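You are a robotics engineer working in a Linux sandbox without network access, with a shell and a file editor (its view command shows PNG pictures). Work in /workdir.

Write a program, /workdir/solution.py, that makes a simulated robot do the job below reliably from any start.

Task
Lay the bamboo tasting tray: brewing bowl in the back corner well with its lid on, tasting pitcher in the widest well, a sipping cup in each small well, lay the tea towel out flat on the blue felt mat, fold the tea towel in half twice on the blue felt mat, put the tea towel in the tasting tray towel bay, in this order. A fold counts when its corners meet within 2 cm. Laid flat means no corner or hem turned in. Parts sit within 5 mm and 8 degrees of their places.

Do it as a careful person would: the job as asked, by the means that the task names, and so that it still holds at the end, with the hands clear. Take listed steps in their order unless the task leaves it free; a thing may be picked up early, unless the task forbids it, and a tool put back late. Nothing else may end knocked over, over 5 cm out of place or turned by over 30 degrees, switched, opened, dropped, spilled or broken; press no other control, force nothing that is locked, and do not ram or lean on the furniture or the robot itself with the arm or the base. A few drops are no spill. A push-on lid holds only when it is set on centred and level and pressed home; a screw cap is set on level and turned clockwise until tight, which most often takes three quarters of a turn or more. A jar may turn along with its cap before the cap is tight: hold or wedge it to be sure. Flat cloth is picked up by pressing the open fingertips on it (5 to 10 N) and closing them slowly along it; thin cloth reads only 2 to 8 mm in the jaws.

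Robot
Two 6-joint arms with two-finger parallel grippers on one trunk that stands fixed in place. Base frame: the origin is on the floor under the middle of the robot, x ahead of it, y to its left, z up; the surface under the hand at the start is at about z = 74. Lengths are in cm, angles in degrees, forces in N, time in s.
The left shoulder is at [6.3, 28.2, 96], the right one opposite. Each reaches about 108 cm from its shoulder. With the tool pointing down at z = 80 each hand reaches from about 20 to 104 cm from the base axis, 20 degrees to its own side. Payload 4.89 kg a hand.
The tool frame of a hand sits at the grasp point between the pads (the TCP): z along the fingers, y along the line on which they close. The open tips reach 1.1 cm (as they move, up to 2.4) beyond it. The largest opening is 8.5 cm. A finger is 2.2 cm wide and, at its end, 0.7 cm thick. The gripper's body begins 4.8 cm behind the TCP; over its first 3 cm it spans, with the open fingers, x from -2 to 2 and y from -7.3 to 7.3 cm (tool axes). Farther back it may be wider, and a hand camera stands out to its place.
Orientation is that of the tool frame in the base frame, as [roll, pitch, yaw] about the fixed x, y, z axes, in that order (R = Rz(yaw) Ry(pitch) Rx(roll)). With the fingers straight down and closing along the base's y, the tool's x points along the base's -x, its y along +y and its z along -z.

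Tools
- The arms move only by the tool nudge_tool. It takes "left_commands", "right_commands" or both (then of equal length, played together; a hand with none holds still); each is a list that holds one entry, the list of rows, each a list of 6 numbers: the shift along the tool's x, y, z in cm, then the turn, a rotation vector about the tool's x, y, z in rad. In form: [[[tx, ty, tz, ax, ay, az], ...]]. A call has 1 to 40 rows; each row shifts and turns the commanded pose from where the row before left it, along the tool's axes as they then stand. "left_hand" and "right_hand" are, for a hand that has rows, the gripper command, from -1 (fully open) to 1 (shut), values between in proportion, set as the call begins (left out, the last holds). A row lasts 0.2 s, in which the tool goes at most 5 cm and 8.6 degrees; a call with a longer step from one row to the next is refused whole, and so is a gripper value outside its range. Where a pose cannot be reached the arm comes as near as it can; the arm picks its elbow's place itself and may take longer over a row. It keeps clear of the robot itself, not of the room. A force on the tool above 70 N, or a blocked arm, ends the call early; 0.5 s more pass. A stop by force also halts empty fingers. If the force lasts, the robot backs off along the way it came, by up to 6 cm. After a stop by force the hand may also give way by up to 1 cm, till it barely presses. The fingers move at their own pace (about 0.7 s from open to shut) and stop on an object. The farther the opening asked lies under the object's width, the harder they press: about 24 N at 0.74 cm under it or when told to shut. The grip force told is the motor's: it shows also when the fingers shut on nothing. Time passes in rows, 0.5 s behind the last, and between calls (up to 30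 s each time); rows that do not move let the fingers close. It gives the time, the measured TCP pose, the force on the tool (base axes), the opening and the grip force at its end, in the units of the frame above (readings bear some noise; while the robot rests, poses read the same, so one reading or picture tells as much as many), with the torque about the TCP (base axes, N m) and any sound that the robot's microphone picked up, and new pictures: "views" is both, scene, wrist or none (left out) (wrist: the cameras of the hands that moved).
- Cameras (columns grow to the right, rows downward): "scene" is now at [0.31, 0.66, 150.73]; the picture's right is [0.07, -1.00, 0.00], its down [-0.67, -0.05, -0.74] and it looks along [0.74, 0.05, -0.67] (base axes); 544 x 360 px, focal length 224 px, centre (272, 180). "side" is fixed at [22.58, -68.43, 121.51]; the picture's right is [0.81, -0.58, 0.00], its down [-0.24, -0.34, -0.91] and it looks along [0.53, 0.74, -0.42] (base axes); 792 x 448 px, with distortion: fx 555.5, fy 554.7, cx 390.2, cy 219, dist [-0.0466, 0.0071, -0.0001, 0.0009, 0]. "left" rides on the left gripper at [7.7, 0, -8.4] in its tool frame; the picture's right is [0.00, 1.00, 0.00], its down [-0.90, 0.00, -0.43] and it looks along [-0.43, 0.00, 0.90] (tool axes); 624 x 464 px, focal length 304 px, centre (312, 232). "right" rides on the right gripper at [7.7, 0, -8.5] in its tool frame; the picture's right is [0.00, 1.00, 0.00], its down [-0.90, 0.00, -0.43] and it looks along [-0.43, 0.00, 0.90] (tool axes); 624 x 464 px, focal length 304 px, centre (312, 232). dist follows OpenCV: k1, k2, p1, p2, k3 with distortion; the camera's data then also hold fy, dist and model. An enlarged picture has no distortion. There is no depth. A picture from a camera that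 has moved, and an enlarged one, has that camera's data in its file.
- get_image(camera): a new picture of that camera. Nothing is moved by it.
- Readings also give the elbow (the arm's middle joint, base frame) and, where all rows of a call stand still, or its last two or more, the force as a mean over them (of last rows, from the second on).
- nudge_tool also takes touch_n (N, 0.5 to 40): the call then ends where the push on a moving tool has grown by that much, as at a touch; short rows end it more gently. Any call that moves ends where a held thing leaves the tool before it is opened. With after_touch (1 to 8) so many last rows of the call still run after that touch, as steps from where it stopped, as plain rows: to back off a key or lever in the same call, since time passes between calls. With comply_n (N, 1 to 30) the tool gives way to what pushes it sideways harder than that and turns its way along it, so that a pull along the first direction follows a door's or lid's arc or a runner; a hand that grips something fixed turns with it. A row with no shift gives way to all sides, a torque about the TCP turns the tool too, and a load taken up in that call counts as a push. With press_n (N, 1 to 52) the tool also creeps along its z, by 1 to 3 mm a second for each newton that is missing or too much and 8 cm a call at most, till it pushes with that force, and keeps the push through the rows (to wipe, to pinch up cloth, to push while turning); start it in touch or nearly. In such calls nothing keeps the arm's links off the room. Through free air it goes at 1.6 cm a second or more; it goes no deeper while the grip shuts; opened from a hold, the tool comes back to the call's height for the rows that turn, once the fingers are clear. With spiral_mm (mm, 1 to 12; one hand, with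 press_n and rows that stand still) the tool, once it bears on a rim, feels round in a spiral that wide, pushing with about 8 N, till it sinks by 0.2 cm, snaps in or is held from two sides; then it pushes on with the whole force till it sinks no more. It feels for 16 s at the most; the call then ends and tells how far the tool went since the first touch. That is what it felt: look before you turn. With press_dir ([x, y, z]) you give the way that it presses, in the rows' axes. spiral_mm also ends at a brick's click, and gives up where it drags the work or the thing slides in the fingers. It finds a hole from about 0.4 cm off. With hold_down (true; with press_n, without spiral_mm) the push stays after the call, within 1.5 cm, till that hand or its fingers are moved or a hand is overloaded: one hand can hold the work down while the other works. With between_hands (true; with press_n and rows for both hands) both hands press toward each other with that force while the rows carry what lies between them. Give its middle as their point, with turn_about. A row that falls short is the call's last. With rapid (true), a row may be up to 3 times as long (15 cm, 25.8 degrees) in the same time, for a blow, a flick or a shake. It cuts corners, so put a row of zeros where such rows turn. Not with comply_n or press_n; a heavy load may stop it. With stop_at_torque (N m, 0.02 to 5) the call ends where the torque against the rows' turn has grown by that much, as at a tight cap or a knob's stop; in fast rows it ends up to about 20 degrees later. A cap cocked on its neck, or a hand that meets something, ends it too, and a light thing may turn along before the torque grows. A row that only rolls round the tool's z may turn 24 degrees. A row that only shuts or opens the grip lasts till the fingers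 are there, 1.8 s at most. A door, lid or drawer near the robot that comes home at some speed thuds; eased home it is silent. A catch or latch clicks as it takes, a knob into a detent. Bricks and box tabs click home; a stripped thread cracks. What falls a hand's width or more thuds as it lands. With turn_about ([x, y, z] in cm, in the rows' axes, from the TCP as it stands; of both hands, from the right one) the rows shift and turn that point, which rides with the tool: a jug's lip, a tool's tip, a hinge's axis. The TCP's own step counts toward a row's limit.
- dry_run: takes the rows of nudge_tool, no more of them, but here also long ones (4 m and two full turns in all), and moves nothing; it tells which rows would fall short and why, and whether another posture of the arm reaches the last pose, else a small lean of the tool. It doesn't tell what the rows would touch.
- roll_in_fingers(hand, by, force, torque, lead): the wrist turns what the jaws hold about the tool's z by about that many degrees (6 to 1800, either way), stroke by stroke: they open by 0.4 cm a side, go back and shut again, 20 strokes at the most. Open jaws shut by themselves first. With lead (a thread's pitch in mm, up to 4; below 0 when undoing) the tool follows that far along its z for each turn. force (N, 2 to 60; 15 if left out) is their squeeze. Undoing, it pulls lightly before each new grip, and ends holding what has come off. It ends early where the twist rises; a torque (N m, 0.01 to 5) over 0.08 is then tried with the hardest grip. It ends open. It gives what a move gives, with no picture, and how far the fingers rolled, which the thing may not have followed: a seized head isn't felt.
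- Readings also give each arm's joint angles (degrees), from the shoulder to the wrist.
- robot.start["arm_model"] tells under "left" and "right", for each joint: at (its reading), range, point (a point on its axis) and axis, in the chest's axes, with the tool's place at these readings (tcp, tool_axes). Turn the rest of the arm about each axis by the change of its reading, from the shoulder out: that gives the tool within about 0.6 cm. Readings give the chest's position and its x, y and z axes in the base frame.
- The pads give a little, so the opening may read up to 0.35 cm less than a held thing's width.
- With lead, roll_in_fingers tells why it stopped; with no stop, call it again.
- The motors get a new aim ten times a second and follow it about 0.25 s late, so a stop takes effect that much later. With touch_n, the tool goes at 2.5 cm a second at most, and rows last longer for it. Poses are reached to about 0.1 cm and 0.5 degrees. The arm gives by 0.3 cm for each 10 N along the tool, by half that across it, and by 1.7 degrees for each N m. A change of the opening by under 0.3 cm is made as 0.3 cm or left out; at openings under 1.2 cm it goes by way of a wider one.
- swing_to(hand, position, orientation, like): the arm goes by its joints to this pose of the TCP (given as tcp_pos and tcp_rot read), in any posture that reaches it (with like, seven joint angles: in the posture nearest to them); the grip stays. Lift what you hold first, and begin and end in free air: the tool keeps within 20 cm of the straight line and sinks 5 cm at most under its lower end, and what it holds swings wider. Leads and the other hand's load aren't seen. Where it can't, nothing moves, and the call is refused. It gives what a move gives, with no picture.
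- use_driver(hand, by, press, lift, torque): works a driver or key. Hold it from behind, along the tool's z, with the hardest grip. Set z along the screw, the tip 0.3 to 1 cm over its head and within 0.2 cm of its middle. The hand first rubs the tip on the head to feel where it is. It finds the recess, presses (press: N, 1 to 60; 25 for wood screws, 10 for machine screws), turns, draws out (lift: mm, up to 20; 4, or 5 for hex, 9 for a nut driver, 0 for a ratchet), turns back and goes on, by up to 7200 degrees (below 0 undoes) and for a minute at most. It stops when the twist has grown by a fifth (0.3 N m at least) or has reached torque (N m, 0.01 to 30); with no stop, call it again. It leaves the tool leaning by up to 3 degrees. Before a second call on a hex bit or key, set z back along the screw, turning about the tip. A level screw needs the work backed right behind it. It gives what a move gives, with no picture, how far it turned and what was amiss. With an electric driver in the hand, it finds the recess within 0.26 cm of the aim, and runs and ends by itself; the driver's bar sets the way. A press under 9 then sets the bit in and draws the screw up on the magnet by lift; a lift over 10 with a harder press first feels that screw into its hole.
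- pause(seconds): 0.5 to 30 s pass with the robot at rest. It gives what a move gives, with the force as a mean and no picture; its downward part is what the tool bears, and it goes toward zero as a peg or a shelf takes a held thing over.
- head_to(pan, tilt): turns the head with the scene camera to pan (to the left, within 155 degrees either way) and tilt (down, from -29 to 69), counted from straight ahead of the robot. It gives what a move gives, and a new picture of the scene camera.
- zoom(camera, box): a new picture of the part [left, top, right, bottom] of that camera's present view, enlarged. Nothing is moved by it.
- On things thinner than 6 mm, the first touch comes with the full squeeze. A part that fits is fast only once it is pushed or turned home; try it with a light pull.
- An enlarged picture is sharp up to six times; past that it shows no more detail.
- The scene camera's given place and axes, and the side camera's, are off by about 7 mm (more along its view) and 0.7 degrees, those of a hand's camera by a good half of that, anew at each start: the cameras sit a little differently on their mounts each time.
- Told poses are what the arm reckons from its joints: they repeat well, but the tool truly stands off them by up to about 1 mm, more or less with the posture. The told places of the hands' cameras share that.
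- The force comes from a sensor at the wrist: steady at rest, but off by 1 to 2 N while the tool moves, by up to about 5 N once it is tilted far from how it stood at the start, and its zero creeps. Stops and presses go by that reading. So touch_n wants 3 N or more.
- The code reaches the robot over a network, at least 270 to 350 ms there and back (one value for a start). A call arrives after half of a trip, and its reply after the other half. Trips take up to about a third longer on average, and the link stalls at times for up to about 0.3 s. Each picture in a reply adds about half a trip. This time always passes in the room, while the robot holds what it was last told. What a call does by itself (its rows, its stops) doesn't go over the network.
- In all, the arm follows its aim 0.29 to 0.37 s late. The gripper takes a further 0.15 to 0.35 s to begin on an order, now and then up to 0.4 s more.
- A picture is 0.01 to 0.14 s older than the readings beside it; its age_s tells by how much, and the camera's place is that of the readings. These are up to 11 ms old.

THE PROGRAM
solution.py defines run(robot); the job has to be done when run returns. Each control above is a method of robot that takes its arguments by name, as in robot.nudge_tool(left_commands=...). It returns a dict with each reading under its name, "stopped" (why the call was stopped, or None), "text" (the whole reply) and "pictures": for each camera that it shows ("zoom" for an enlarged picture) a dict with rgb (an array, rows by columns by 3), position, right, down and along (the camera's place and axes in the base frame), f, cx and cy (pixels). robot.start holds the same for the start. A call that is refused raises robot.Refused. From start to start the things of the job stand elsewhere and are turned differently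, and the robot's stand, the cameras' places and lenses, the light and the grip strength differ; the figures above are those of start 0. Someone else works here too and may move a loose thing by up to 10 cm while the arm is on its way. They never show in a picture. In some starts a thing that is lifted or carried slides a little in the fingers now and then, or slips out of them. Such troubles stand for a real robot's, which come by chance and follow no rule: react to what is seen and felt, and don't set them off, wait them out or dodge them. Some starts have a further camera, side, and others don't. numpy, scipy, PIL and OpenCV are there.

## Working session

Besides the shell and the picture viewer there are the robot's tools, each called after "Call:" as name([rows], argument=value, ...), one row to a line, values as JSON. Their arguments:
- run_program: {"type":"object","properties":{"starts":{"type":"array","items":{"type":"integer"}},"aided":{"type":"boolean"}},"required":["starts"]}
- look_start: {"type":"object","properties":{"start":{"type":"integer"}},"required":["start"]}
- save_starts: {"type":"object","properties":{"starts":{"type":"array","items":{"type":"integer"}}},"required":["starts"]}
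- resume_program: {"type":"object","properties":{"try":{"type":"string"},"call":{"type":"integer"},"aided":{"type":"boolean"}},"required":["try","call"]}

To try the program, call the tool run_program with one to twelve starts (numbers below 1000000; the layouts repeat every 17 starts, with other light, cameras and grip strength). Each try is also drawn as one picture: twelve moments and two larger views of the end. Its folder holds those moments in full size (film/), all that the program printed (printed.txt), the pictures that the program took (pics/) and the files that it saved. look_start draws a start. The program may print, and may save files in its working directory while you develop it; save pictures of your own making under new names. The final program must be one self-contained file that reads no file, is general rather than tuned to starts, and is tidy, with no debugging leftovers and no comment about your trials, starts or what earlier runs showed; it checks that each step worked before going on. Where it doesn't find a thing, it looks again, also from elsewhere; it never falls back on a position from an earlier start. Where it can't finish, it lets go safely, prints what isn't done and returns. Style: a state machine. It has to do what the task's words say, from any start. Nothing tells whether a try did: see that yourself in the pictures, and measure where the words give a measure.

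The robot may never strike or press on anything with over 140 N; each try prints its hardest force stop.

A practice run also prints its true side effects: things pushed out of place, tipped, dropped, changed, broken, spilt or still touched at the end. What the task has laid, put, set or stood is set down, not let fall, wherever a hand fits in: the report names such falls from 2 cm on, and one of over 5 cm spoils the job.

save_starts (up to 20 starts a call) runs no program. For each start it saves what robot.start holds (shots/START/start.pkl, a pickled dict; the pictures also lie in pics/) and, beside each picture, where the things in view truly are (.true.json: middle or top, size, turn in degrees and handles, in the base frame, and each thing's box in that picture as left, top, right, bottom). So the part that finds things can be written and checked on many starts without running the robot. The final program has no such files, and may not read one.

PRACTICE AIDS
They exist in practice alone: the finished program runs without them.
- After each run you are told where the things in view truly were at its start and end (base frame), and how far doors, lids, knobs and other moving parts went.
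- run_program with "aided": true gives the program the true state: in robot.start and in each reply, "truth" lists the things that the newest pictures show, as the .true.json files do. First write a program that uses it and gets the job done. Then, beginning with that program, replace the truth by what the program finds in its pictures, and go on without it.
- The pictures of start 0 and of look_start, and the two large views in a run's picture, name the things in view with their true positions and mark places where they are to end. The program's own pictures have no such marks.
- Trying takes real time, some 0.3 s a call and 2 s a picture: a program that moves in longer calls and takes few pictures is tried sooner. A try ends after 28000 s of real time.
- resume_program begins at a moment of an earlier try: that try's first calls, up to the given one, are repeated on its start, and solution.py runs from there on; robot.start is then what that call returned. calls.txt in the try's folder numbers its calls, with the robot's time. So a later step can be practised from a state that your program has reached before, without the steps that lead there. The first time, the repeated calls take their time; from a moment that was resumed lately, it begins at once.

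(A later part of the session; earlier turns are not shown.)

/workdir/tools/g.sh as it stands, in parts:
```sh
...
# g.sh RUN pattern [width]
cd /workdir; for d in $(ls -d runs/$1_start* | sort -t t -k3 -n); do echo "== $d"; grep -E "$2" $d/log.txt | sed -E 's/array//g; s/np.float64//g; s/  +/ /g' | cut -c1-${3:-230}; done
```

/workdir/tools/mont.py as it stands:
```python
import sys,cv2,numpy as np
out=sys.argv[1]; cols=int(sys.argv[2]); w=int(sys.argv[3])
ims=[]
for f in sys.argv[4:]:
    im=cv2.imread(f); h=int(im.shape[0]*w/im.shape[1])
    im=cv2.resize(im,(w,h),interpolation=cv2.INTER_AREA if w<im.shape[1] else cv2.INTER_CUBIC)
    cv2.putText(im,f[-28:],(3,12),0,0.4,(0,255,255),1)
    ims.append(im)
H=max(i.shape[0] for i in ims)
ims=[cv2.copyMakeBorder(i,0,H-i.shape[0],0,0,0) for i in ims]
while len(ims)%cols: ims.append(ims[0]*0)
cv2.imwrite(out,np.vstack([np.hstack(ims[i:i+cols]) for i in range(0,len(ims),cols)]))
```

View /workdir/out/m.png

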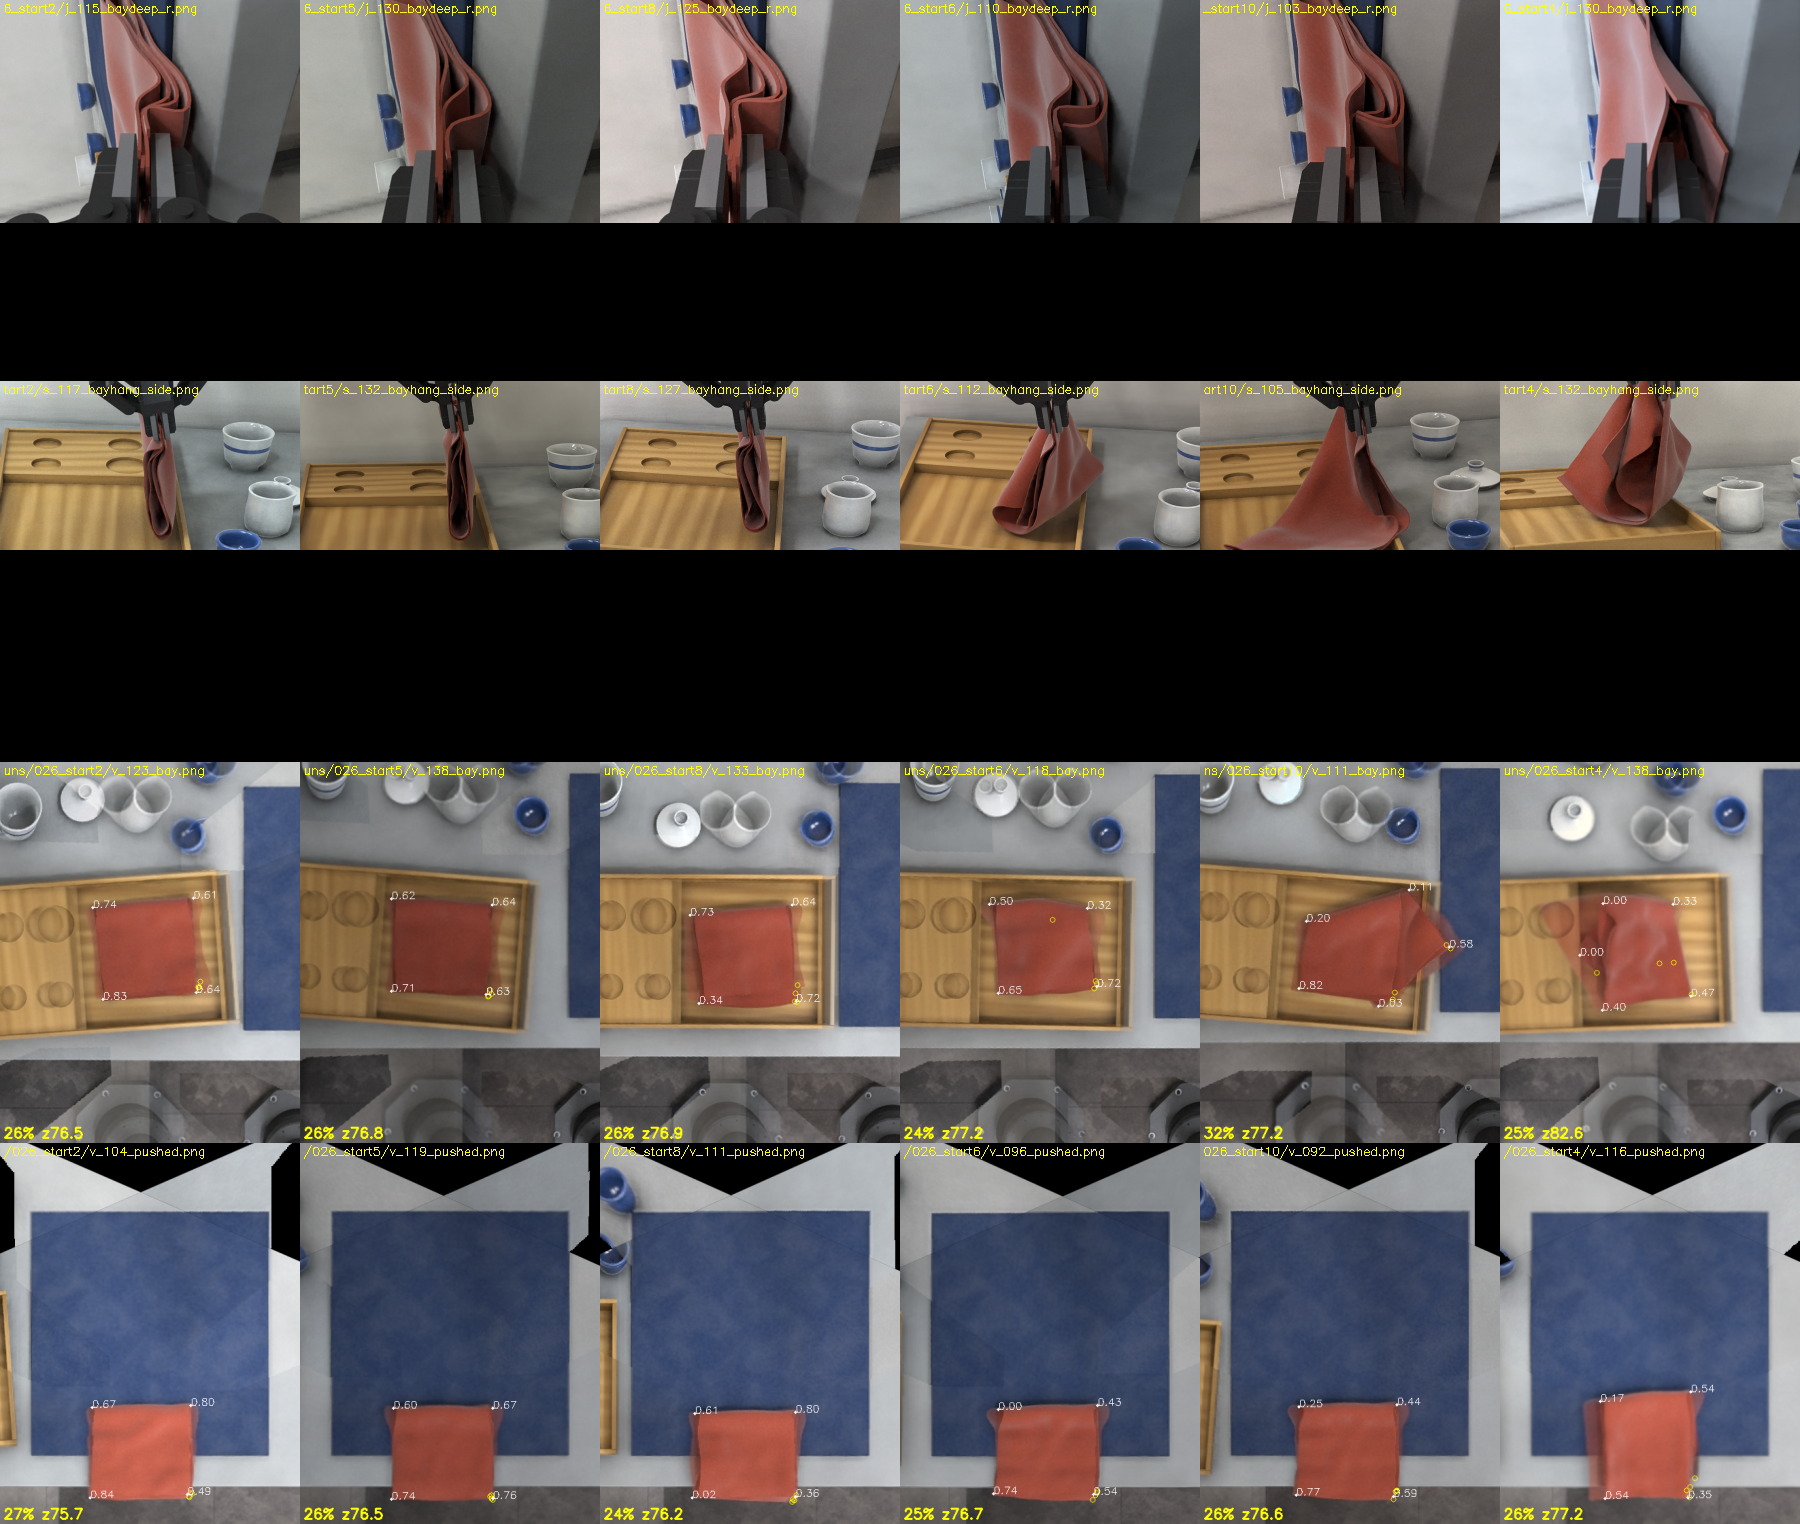

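```bash
cd /workdir; for s in 0 3 6 9; do grep -E "VARIANT|^LOOK.*fold0" runs/024_start$s/log.txt | sed -E 's/.*own/own/' | cut -c1-140; done; echo; for r in 025 026; do for s in 0 1 2 3 4 5 6 7 8 9 10 11; do grep -E "^LOOK.* it[1-4]" runs/${r}_start$s/log.txt | sed -E "s/^LOOK [0-9]+/$r-$s/; s/(area [0-9]+) .*\] (\[[^]]*\]) (\[[^]]*\]) (True|False) own.*\]\]/\1 \2 \3/" | cut -c1-140; done; done
```

```text
VARIANT keep 3.2 -60
own [[56.0, -8.8, 71.7], [82.5, -9.7, 74.5], [84.2, -10.4, 74.5], [56.8, -12.1, 74.0]] 0.52 75.9
VARIANT keep 4.0 -60
own [[56.2, -10.6, 70.9], [82.3, -10.1, 74.5], [80.8, -10.5, 74.6], [56.2, -11.0, 71.7]] 0.47 76.0
VARIANT keep 3.2 -75
own [[56.7, -10.9, 71.9], [83.3, -9.6, 74.5], [83.2, -10.1, 74.6], [56.7, -11.1, 72.9]] 0.48 75.5

025-0 it1 area 799 [26.77 28.11 25.68 29.31] [0.34 0.14 0.07 0.27] 0.99 75.5
025-1 it1 area 789 [26.9  28.11 25.03 28.91] [0.33 0.02 0.66 0.32] 0.98 75.6
025-2 it1 area 794 [26.73 27.77 25.97 29.07] [0.34 0.16 0.38 0.22] 0.98 76.1
025-3 it1 area 800 [26.75 28.97 25.84 29.21] [0.33 0.24 0.34 0.2 ] 0.98 75.5
025-4 it1 area 791 [26.97 27.72 25.68 28.81] [0.33 0.21 0.46 0.29] 0.98 75.7
025-5 it1 area 794 [26.93 27.52 25.73 29.05] [0.38 0.23 0.45 0.19] 0.98 76.1
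025-6 it1 area 802 [26.94 29.3  25.75 29.03] [0.33 0.12 0.24 0.28] 0.99 75.7
025-7 it1 area 799 [26.76 28.81 25.84 29.09] [0.29 0.14 0.38 0.31] 0.98 75.4
025-8 it1 area 747 [23.65 29.28 26.36 29.39] [1.17 0.17 0.27 0.27] 0.93 77.2
025-8 it2 area 796 [28.79 26.05 28.63 25.92] [0.31 0.25 0.29 0.15] 0.99 75.7
025-9 it1 area 801 [26.97 28.93 25.73 28.99] [0.34 0.09 0.68 0.2 ] 0.98 75.4
025-10 it1 area 767 [26.99 29.02 23.49 28.92] [0.34 0.13 0.24 0.58] 0.95 76.3
025-10 it2 area 791 [28.88 26.5  27.92 25.67] [0.27 0.29 0.26 0.27] 0.98 75.8
025-11 it1 area 785 [27.   26.99 25.37 29.1 ] [0.3  0.29 0.47 0.18] 0.97 75.9
026-0 it1 area 791 [26.68 27.49 26.15 29.  ] [0.34 0.24 0.37 0.3 ] 0.97 76.2
026-1 it1 area 790 [26.96 27.3  25.82 29.16] [0.4  0.07 0.3  0.15] 0.98 76.0
026-2 it1 area 806 [26.8  29.28 26.32 29.12] [0.29 0.21 0.23 0.17] 0.99 75.5
026-3 it1 area 795 [26.68 29.5  26.06 28.7 ] [0.37 0.14 0.44 0.19] 0.98 75.9
026-4 it1 area 766 [26.65 28.2  24.36 28.63] [0.35 0.26 0.41 0.18] 0.95 76.6
026-4 it2 area 793 [28.87 25.55 28.86 25.97] [0.19 0.26 0.18 0.46] 0.97 75.8
026-5 it1 area 797 [26.92 27.85 25.59 29.19] [0.31 0.06 0.33 0.22] 0.98 75.6
026-6 it1 area 805 [26.95 29.11 26.16 28.87] [0.39 0.19 0.11 0.27] 0.99 75.5
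026-7 it1 area 801 [26.73 29.24 25.67 28.98] [0.27 0.22 0.27 0.32] 0.99 75.6
026-8 it1 area 803 [26.75 29.53 25.43 28.92] [0.32 0.25 0.46 0.11] 0.99 76.1
026-9 it1 area 794 [27.14 27.77 25.73 28.72] [0.27 0.19 0.35 0.25] 0.98 75.8
026-10 it1 area 803 [26.92 29.09 26.03 29.04] [0.32 0.24 0.42 0.18] 0.99 75.6
026-11 it1 area 796 [26.95 27.79 25.64 29.14] [0.33 0.07 0.29 0.37] 0.98 75.8grep: runs/024_start9/log.txt: No such file or directory
```

```bash
cd /workdir; python3 tools/mont.py out/m.png 6 300 runs/026_start4/v_*it[123].png runs/026_start4/v_*edge.png runs/026_start4/v_*fold1.png runs/026_start4/j_*f1open_r.png runs/025_start8/v_*it[123].png runs/025_start10/v_*it[123].png runs/026_start8/v_*it1.png runs/026_start3/v_*it1.png; ls runs/026_start4/*.png
```

```text
runs/026_start4/film.png
runs/026_start4/j_084_f1open_r.png
runs/026_start4/j_094_f1deep_r.png
runs/026_start4/j_120_bayopen_r.png
runs/026_start4/j_130_baydeep_r.png
runs/026_start4/s_111_push_side.png
runs/026_start4/s_132_bayhang_side.png
runs/026_start4/v_027_it0.png
runs/026_start4/v_049_it1.png
runs/026_start4/v_064_it2.png
runs/026_start4/v_080_edge.png
runs/026_start4/v_105_fold1.png
runs/026_start4/v_116_pushed.png
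runs/026_start4/v_138_bay.png
```

```bash
cd /workdir && ls && wc -l src/*.py dev/*.py
```

```text
__pycache__
dev
out
pics
runs
shots
solution.py
src
start0
tools
   129 src/p0_geometry.py
   267 src/p1_robot.py
    54 src/p2_mat.py
   243 src/p3_tray.py
   111 src/p4_serve.py
   110 src/p5_towel.py
   200 src/p6_cloth.py
   238 src/p8_job.py
   132 dev/base.py
    32 dev/common.py
    54 dev/data.py
    41 dev/dbg.py
    19 dev/e1.py
    75 dev/e10.py
    18 dev/e11.py
    40 dev/e12.py
    64 dev/e13.py
    41 dev/e14.py
    56 dev/e15.py
    69 dev/e16.py
   114 dev/e17.py
   114 dev/e18.py
    17 dev/e2.py
    34 dev/e3.py
    21 dev/e4.py
    23 dev/e5.py
    46 dev/e6.py
    22 dev/e7.py
    18 dev/e8.py
    19 dev/e9.py
    25 dev/fold1.py
   232 dev/p6_flip.py
    26 dev/tw.py
  2704 total
```

```bash
cd /workdir && cat src/p0_geometry.py src/p1_robot.py
```

```text
"""Lay the bamboo tasting tray, then spread, fold and stow the tea towel.

Lengths are in cm, angles in degrees, places in the robot's base frame.
"""
from collections import Counter
from dataclasses import dataclass, replace
from functools import cached_property
from itertools import combinations, permutations, product

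import cv2
import numpy as np
from scipy import ndimage
from scipy.optimize import least_squares
from scipy.spatial.transform import Rotation

HANDS = ("left", "right")
SIDE = {"left": 1.0, "right": -1.0}
UP = np.array([0.0, 0.0, 1.0])
FINGERS_DOWN = np.diag([-1.0, 1.0, -1.0])
TABLE_Z = 74.0
MAX_OPENING = 8.5
MAT_Z = TABLE_Z + 0.4
# The table top's extent about the middle of the mat, and how far the walls stand off it.
TABLE_FRONT, TABLE_BACK, TABLE_LEFT = -22.5, 32.5, 63.5
WALL_GAP = 1.7

# Colours as hue, spread of the hue and least saturation.
BLUE = (222, 25, 0.25)
BAMBOO = (36, 13, 0.28)
RED = (5, 17, 0.30)


class Trouble(Exception):
    """A step cannot be carried out."""


# ---------------------------------------------------------------- geometry

def unit(v):
    v = np.asarray(v, float)
    return v / max(np.linalg.norm(v), 1e-9)


def dist(a, b):
    return float(np.linalg.norm(np.asarray(a, float) - b))


def heading(v):
    return float(np.degrees(np.arctan2(v[1], v[0])))


def direction(angle):
    return np.array([np.cos(np.radians(angle)), np.sin(np.radians(angle))])


def wrap(angle, period=360.0):
    return (angle + period / 2) % period - period / 2


def lifted(xy, z):
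    """Points of the plane, put at height z."""
    xy = np.asarray(xy, float)[..., :2]
    return np.concatenate([xy, np.broadcast_to(z, xy.shape[:-1])[..., None]], -1)


def turn(axis, angle):
    return Rotation.from_rotvec(unit(axis) * np.radians(angle)).as_matrix()


def tool_down(yaw=0.0, lean=0.0):
    """Fingers down and closing across the heading yaw; a positive lean points them along it."""
    return turn(UP, yaw) @ turn((0, -1, 0), lean) @ FINGERS_DOWN


def tip_reach(opening):
    """How far the fingertips stand beyond the TCP."""
    return 2.4 - 5.7 * (1 - np.sqrt(1 - ((opening / 2 - 0.55) / 5.7) ** 2))


def gripper_points(position, rotation, opening):
    """Points on the outside of the fingers, the gripper's body and the camera."""
    tip, pad = tip_reach(opening), opening / 2
    profile = [(1.1, pad, tip), (1.1, pad + 0.7, tip), (1.1, pad + 0.9, tip - 1.5), (1.1, pad + 1.3, tip - 3),
               (1.6, pad + 2.8, tip - 4.5), (2.0, pad + 3.1, -4.8), (2.0, pad / 2, -4.8), (10.0, 2.2, -8.0)]
    local = [(x * across, y * side, z) for x, y, z in profile for across in (-1, 0, 1) for side in (-1, 1)
             if x < 5 or across > 0]
    return position + np.array(local) @ rotation.T


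def beads(a, b, radius, count):
    """A capsule as rows of x, y, z, radius."""
    return np.column_stack([np.linspace(a, b, count), np.full(count, radius)])


def gap(first, second):
    """The least clearance between two sets of spheres."""
    apart = np.linalg.norm(first[:, None, :3] - second[None, :, :3], axis=-1)
    return float((apart - first[:, None, 3] - second[None, :, 3]).min())


@dataclass
class Rect:
    """A rectangle in the plane; size[0] runs along the heading yaw."""
    centre: np.ndarray
    yaw: float
    size: np.ndarray

    @classmethod
    def around(cls, points):
        """The smallest rectangle round the points, with its yaw within 45 degrees of straight ahead."""
        centre, size, angle = cv2.minAreaRect(np.asarray(points, np.float32))
        yaw = wrap(angle, 90.0)
        return cls(np.array(centre), yaw, np.array(size if round((angle - yaw) / 90) % 2 == 0 else size[::-1]))

    @property
    def axes(self):
        return np.array([direction(self.yaw), direction(self.yaw + 90)])

    def at(self, *local):
        return self.centre + np.array(local) @ self.axes

    def local(self, points):
        return (np.asarray(points, float)[..., :2] - self.centre) @ self.axes.T

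    def outside(self, points):
        """How far the points lie outside the rectangle; negative inside."""
        return (np.abs(self.local(points)) - self.size / 2).max(-1)




# ---------------------------------------------------------------- arms and cameras

class Arm:
    """Closed-form kinematics of one arm, in the elbow-up posture that it starts in."""

    def __init__(self, start, hand):
        model = start["arm_model"][hand]
        point, axis = np.array(model["point"]), np.array(model["axis"])
        self.base = point[0] + start["chest position"]
        self.side = SIDE[hand]
        across = axis[1]

        def in_plane(v):
            return np.linalg.norm(v - across * (v @ across))

        self.upper = in_plane(point[3] - point[1])
        self.fore = in_plane(point[4] - point[3])
        self.offset = abs((point[5] - point[0]) @ across)
        self.wrist_link = abs((point[6] - point[5]) @ axis[5])
        self.tool_link = abs((model["tcp"] - point[5]) @ axis[6])

    def solve(self, position, rotation):
        """The joints' places for a tool pose, the reach left over and the wrist's roll."""
        wrist = position - self.tool_link * rotation[:, 2]
        flat = (wrist - self.base)[:2]
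        swing = np.degrees(np.arcsin(min(1.0, self.offset / np.linalg.norm(flat))))
        ahead = lifted(direction(heading(flat) + self.side * swing), 0.0)
        left = np.cross(UP, ahead)
        link = unit(np.cross(rotation[:, 2], left))
        knuckle = wrist - self.wrist_link * link
        end = knuckle + self.side * self.offset * left
        span = dist(end, self.base)
        along = (span ** 2 + self.upper ** 2 - self.fore ** 2) / (2 * span)
        chord = unit(end - self.base)
        rise = np.sqrt(max(self.upper ** 2 - along ** 2, 0.0))
        return dict(wrist=wrist, knuckle=knuckle, end=end, outward=self.side * left,
                    elbow=self.base + along * chord + rise * np.cross(chord, left),
                    spare=self.upper + self.fore - span,
                    roll=np.degrees(np.arctan2(rotation[:, 1] @ link, -rotation[:, 0] @ link)))

    def reaches(self, position, rotation):
        joints = self.solve(position, rotation)
        return joints["spare"] > 0.3 and abs(joints["roll"]) < 171

    def blendable(self, position, rotation):
        """A pose as place, yaw and lean, so that blends of two never wind the wrist past its stop."""
        *_, z, w = Rotation.from_matrix(rotation @ FINGERS_DOWN).as_quat()
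        ahead = heading(position - self.base) + 10 * self.side
        yaw = ahead + wrap(np.degrees(2 * np.arctan2(z, w)) - ahead)
        lean = Rotation.from_matrix(turn(UP, -yaw) @ rotation @ FINGERS_DOWN).as_rotvec()
        return np.r_[position, np.radians(yaw), lean[:2]]

    @staticmethod
    def unblended(numbers):
        spin = Rotation.from_rotvec(numbers[3] * UP) * Rotation.from_rotvec([*numbers[4:], 0.0])
        return numbers[:3], spin.as_matrix() @ FINGERS_DOWN

    def spheres(self, position, rotation):
        """The forearm, the wrist, the gripper's body and the camera."""
        j = self.solve(position, rotation)
        link = unit(j["wrist"] - j["knuckle"])

        def on_tool(*local):
            return position + rotation @ local

        return np.vstack([
            beads(j["elbow"], j["elbow"] - 14 * j["outward"], 5.8, 3),
            beads(j["elbow"], j["end"], 4.2, 9),
            beads(j["end"] + 2 * j["outward"], j["knuckle"], 4.2, 5),
            beads(j["knuckle"] - 2 * link, j["wrist"], 4.2, 4),
            beads(j["wrist"] - 2 * rotation[:, 2], on_tool(0, 0, -11), 4.3, 5),
            beads(on_tool(0, -4.5, -6), on_tool(0, 4.5, -6), 2.6, 4),
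            beads(on_tool(8, 0, -9.5), on_tool(8, 0, -9.5), 3.0, 1)])


def white_balance(rgb):
    """Gains that make the pale, bright parts of a picture grey."""
    colours = rgb[::4, ::4].reshape(-1, 3) + 1.0
    pale = colours[colours.min(1) > 0.68 * colours.max(1)]
    if len(pale) < 200:
        return np.ones(3)
    pale = pale[pale.sum(1) >= np.percentile(pale.sum(1), 60)]
    return 1 / np.median(pale / pale.mean(1, keepdims=True), 0)


@dataclass
class View:
    """A picture with the pose and the lens of its camera."""
    rgb: np.ndarray
    position: np.ndarray
    axes: np.ndarray
    focal: float
    centre: np.ndarray
    clear: np.ndarray

    @classmethod
    def of(cls, picture, gains):
        axes = np.column_stack([picture["right"], picture["down"], picture["along"]])
        rgb = (picture["rgb"] * gains / 255).astype(np.float32)
        return cls(rgb, np.array(picture["position"], float), Rotation.from_matrix(axes).as_matrix(),
                   picture["f"], np.array([picture["cx"], picture["cy"]]), np.ones(rgb.shape[:2], np.float32))

    def without_fingers(self, position, rotation, opening=MAX_OPENING):
        """The same picture with the gripper marked as hiding what lies behind it."""
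        clear = self.clear.copy()
        tip, pad = tip_reach(opening), opening / 2
        boxes = [((-2.0, 2.0), (-7.6, 7.6), (-6.5, -4.7))]
        for side in (-1, 1):
            boxes.append(((-1.35, 1.35), (side * (pad - 0.2), side * (pad + 1.0)), (-3.5, tip + 0.25)))
            boxes.append(((-1.7, 1.7), (side * (pad - 0.5), side * (pad + 3.3)), (-5.0, tip - 4.1)))
        for box in boxes:
            corners = self.project(position + np.array(list(product(*box))) @ rotation.T)
            cv2.fillConvexPoly(clear, cv2.convexHull(np.clip(corners, -9999, 9999).astype(np.int32)), 0.0)
        return replace(self, clear=clear)

    @cached_property
    def hsv(self):
        return cv2.cvtColor(cv2.GaussianBlur(self.rgb, (0, 0), 0.8), cv2.COLOR_RGB2HSV)

    def coloured(self, colour):
        """1 where the picture shows that colour, else 0."""
        hue, spread, saturation = colour
        return ((np.abs(wrap(self.hsv[..., 0] - hue)) < spread) & (self.hsv[..., 1] > saturation)
                & (self.hsv[..., 2] > 0.07)).astype(np.float32)

    def shifted(self, error):
        """The same picture with a mounting error (cm and rad, in the camera's axes) taken out."""
        return replace(self, position=self.position + self.axes @ error[:3],
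                       axes=self.axes @ Rotation.from_rotvec(error[3:6]).as_matrix())

    def project(self, points):
        local = (np.asarray(points, float) - self.position) @ self.axes
        return self.centre + self.focal * local[..., :2] / np.maximum(local[..., 2:], 1e-3)

    def rays(self, pixels):
        return lifted((np.asarray(pixels, float) - self.centre) / self.focal, 1.0) @ self.axes.T

    def on_plane(self, pixels, z):
        rays = self.rays(pixels)
        return (self.position + rays * (z - self.position[2]) / rays[..., 2:])[..., :2]

    def sample(self, image, points, outside=0.0):
        """The values of an image of this view's size at a 2-D array of points."""
        uv = np.clip(self.project(points) - 0.5, -9, 9999).astype(np.float32)
        return cv2.remap(image, uv[..., 0], uv[..., 1], cv2.INTER_LINEAR,
                         borderMode=cv2.BORDER_CONSTANT, borderValue=(outside,) * 3)


class Body:
    """The robot's controls in terms of poses in the base frame. A path is a list of (position, rotation)."""

    def __init__(self, robot):
        self.robot = robot
        self.state = robot.start
        self.arm = {hand: Arm(robot.start, hand) for hand in HANDS}
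        self.camera_error = {hand: np.zeros(6) for hand in HANDS}
        self.gains = {name: white_balance(picture["rgb"]) for name, picture in robot.start["pictures"].items()}
        self.walls = np.full(2, np.inf)

    def position(self, hand):
        return np.array(self.state[hand + "_tcp_pos"], float)

    def rotation(self, hand):
        return Rotation.from_euler("xyz", self.state[hand + "_tcp_rot"], degrees=True).as_matrix()

    def pose(self, hand):
        return self.position(hand), self.rotation(hand)

    def opening(self, hand):
        return self.state[hand + "_grip_width"]

    def squeeze(self, hand):
        return self.state[hand + "_finger_force"]

    def force(self, hand):
        return np.array(self.state.get(hand + "_mean force", self.state[hand + "_ft_force"]), float)

    def look(self, hand):
        picture = self.robot.get_image(camera=hand)["pictures"][hand]
        view = View.of(picture, self.gains[hand]).shifted(self.camera_error[hand])
        return view.without_fingers(*self.pose(hand), self.opening(hand))

    def room(self, poses):
        """The least clearance of the arms from the walls and from each other; negative if out of reach."""
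        if not all(self.arm[hand].reaches(*pose) for hand, pose in poses.items()):
            return -9.0
        balls = {hand: self.arm[hand].spheres(*poses.get(hand, self.pose(hand))) for hand in HANDS}
        return min(gap(*balls.values()), *((self.walls - balls[hand][:, :2] - balls[hand][:, 3:]).min()
                                           for hand in poses))

    def steps(self, paths, step=4.5, start=None):
        """The poses, row by row, that take the hands along their paths in step with each other."""
        now = {hand: self.arm[hand].blendable(*(start[hand] if start else self.pose(hand))) for hand in paths}
        steps = []
        for goals in zip(*paths.values()):
            ends = {hand: self.arm[hand].blendable(*goal) for hand, goal in zip(paths, goals)}
            legs = [ends[hand] - now[hand] for hand in paths]
            count = max(max(np.linalg.norm(leg[:3]) / step, (abs(leg[3]) + np.linalg.norm(leg[4:])) / 0.148)
                        for leg in legs)
            for share in np.linspace(0, 1, int(count) + 2)[1:]:
                steps.append({hand: Arm.unblended(now[hand] + share * leg) for hand, leg in zip(paths, legs)})
            now = ends
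        return steps

    def is_free(self, paths, start=None):
        return all(self.room(poses) > 0.3 for poses in self.steps(paths, start=start))

    def move(self, paths, step=4.5, opening=None, settle=0, **options):
        """Follow the paths; gives the reason if the hands did not get to their ends."""
        rows = {hand: [] for hand in paths}
        last = {hand: self.pose(hand) for hand in paths}
        for poses in self.steps(paths, step):
            for hand, (position, rotation) in poses.items():
                before, axes = last[hand]
                rows[hand].append([*((position - before) @ axes).tolist(),
                                   *Rotation.from_matrix(axes.T @ rotation).as_rotvec().tolist()])
            last = poses
        rows = {hand: part + [[0.0] * 6] * settle for hand, part in rows.items()}
        for first in range(0, len(next(iter(rows.values()))), 40):
            call = {hand + "_commands": [part[first:first + 40]] for hand, part in rows.items()}
            if opening is not None and first == 0:
                call.update({hand + "_hand": float(1 - 2 * opening / MAX_OPENING) for hand in rows})
            self.state = self.robot.nudge_tool(**call, **options)
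            if self.state["stopped"]:
                return self.state["stopped"]
        if "press_n" not in options and any(
                dist(self.position(hand), position) > 1.0 or np.trace(self.rotation(hand).T @ rotation) < 2.99
                for hand, (position, rotation) in last.items()):
            return "the arm fell short"
        return None

    def go(self, paths, **options):
        """A move through free air, which has to be possible and to arrive."""
        if not self.is_free(paths):
            raise Trouble("no free way for the arm")
        reason = self.move(paths, **options)
        if reason:
            raise Trouble(reason)

    def travel(self, hand, pose, **options):
        """Go to a pose above the table, by way of open space where the straight way is not free."""
        here, base = self.pose(hand), self.arm[hand].base
        z = max(here[0][2], pose[0][2], TABLE_Z + 20)
        ways = [[pose]]
        for hub in (lifted(base[:2] + 72 * unit((pose[0] - base)[:2]), z), np.array([68.0, 24.0 * SIDE[hand], z])):
            ways += [[(hub, here[1]), (hub, pose[1]), pose], [(hub, tool_down()), (hub, pose[1]), pose]]
        self.go({hand: next((way for way in ways if self.is_free({hand: way})), ways[0])}, **options)

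    def travel_both(self, poses, **options):
        """Both hands go to poses above the table: together if they can, else one makes way for the other."""
        if self.is_free({hand: [pose] for hand, pose in poses.items()}):
            return self.go({hand: [pose] for hand, pose in poses.items()}, **options)
        for hand in sorted(HANDS, key=lambda hand: -SIDE[hand] * self.position(hand)[1]):
            self.travel(hand, (np.array([64.0, 40.0 * SIDE[hand], TABLE_Z + 28]), tool_down()), **options)
        for hand, pose in poses.items():
            self.travel(hand, pose, **options)

    def hold(self, hands, rows=1, **options):
        """Rows that stand still, for working the fingers or pressing."""
        return self.move({hand: [] for hand in hands}, settle=rows, **options)

    def shift(self, hands, by, **options):
        return self.move({hand: [(self.position(hand) + by, self.rotation(hand))] for hand in hands}, **options)
```

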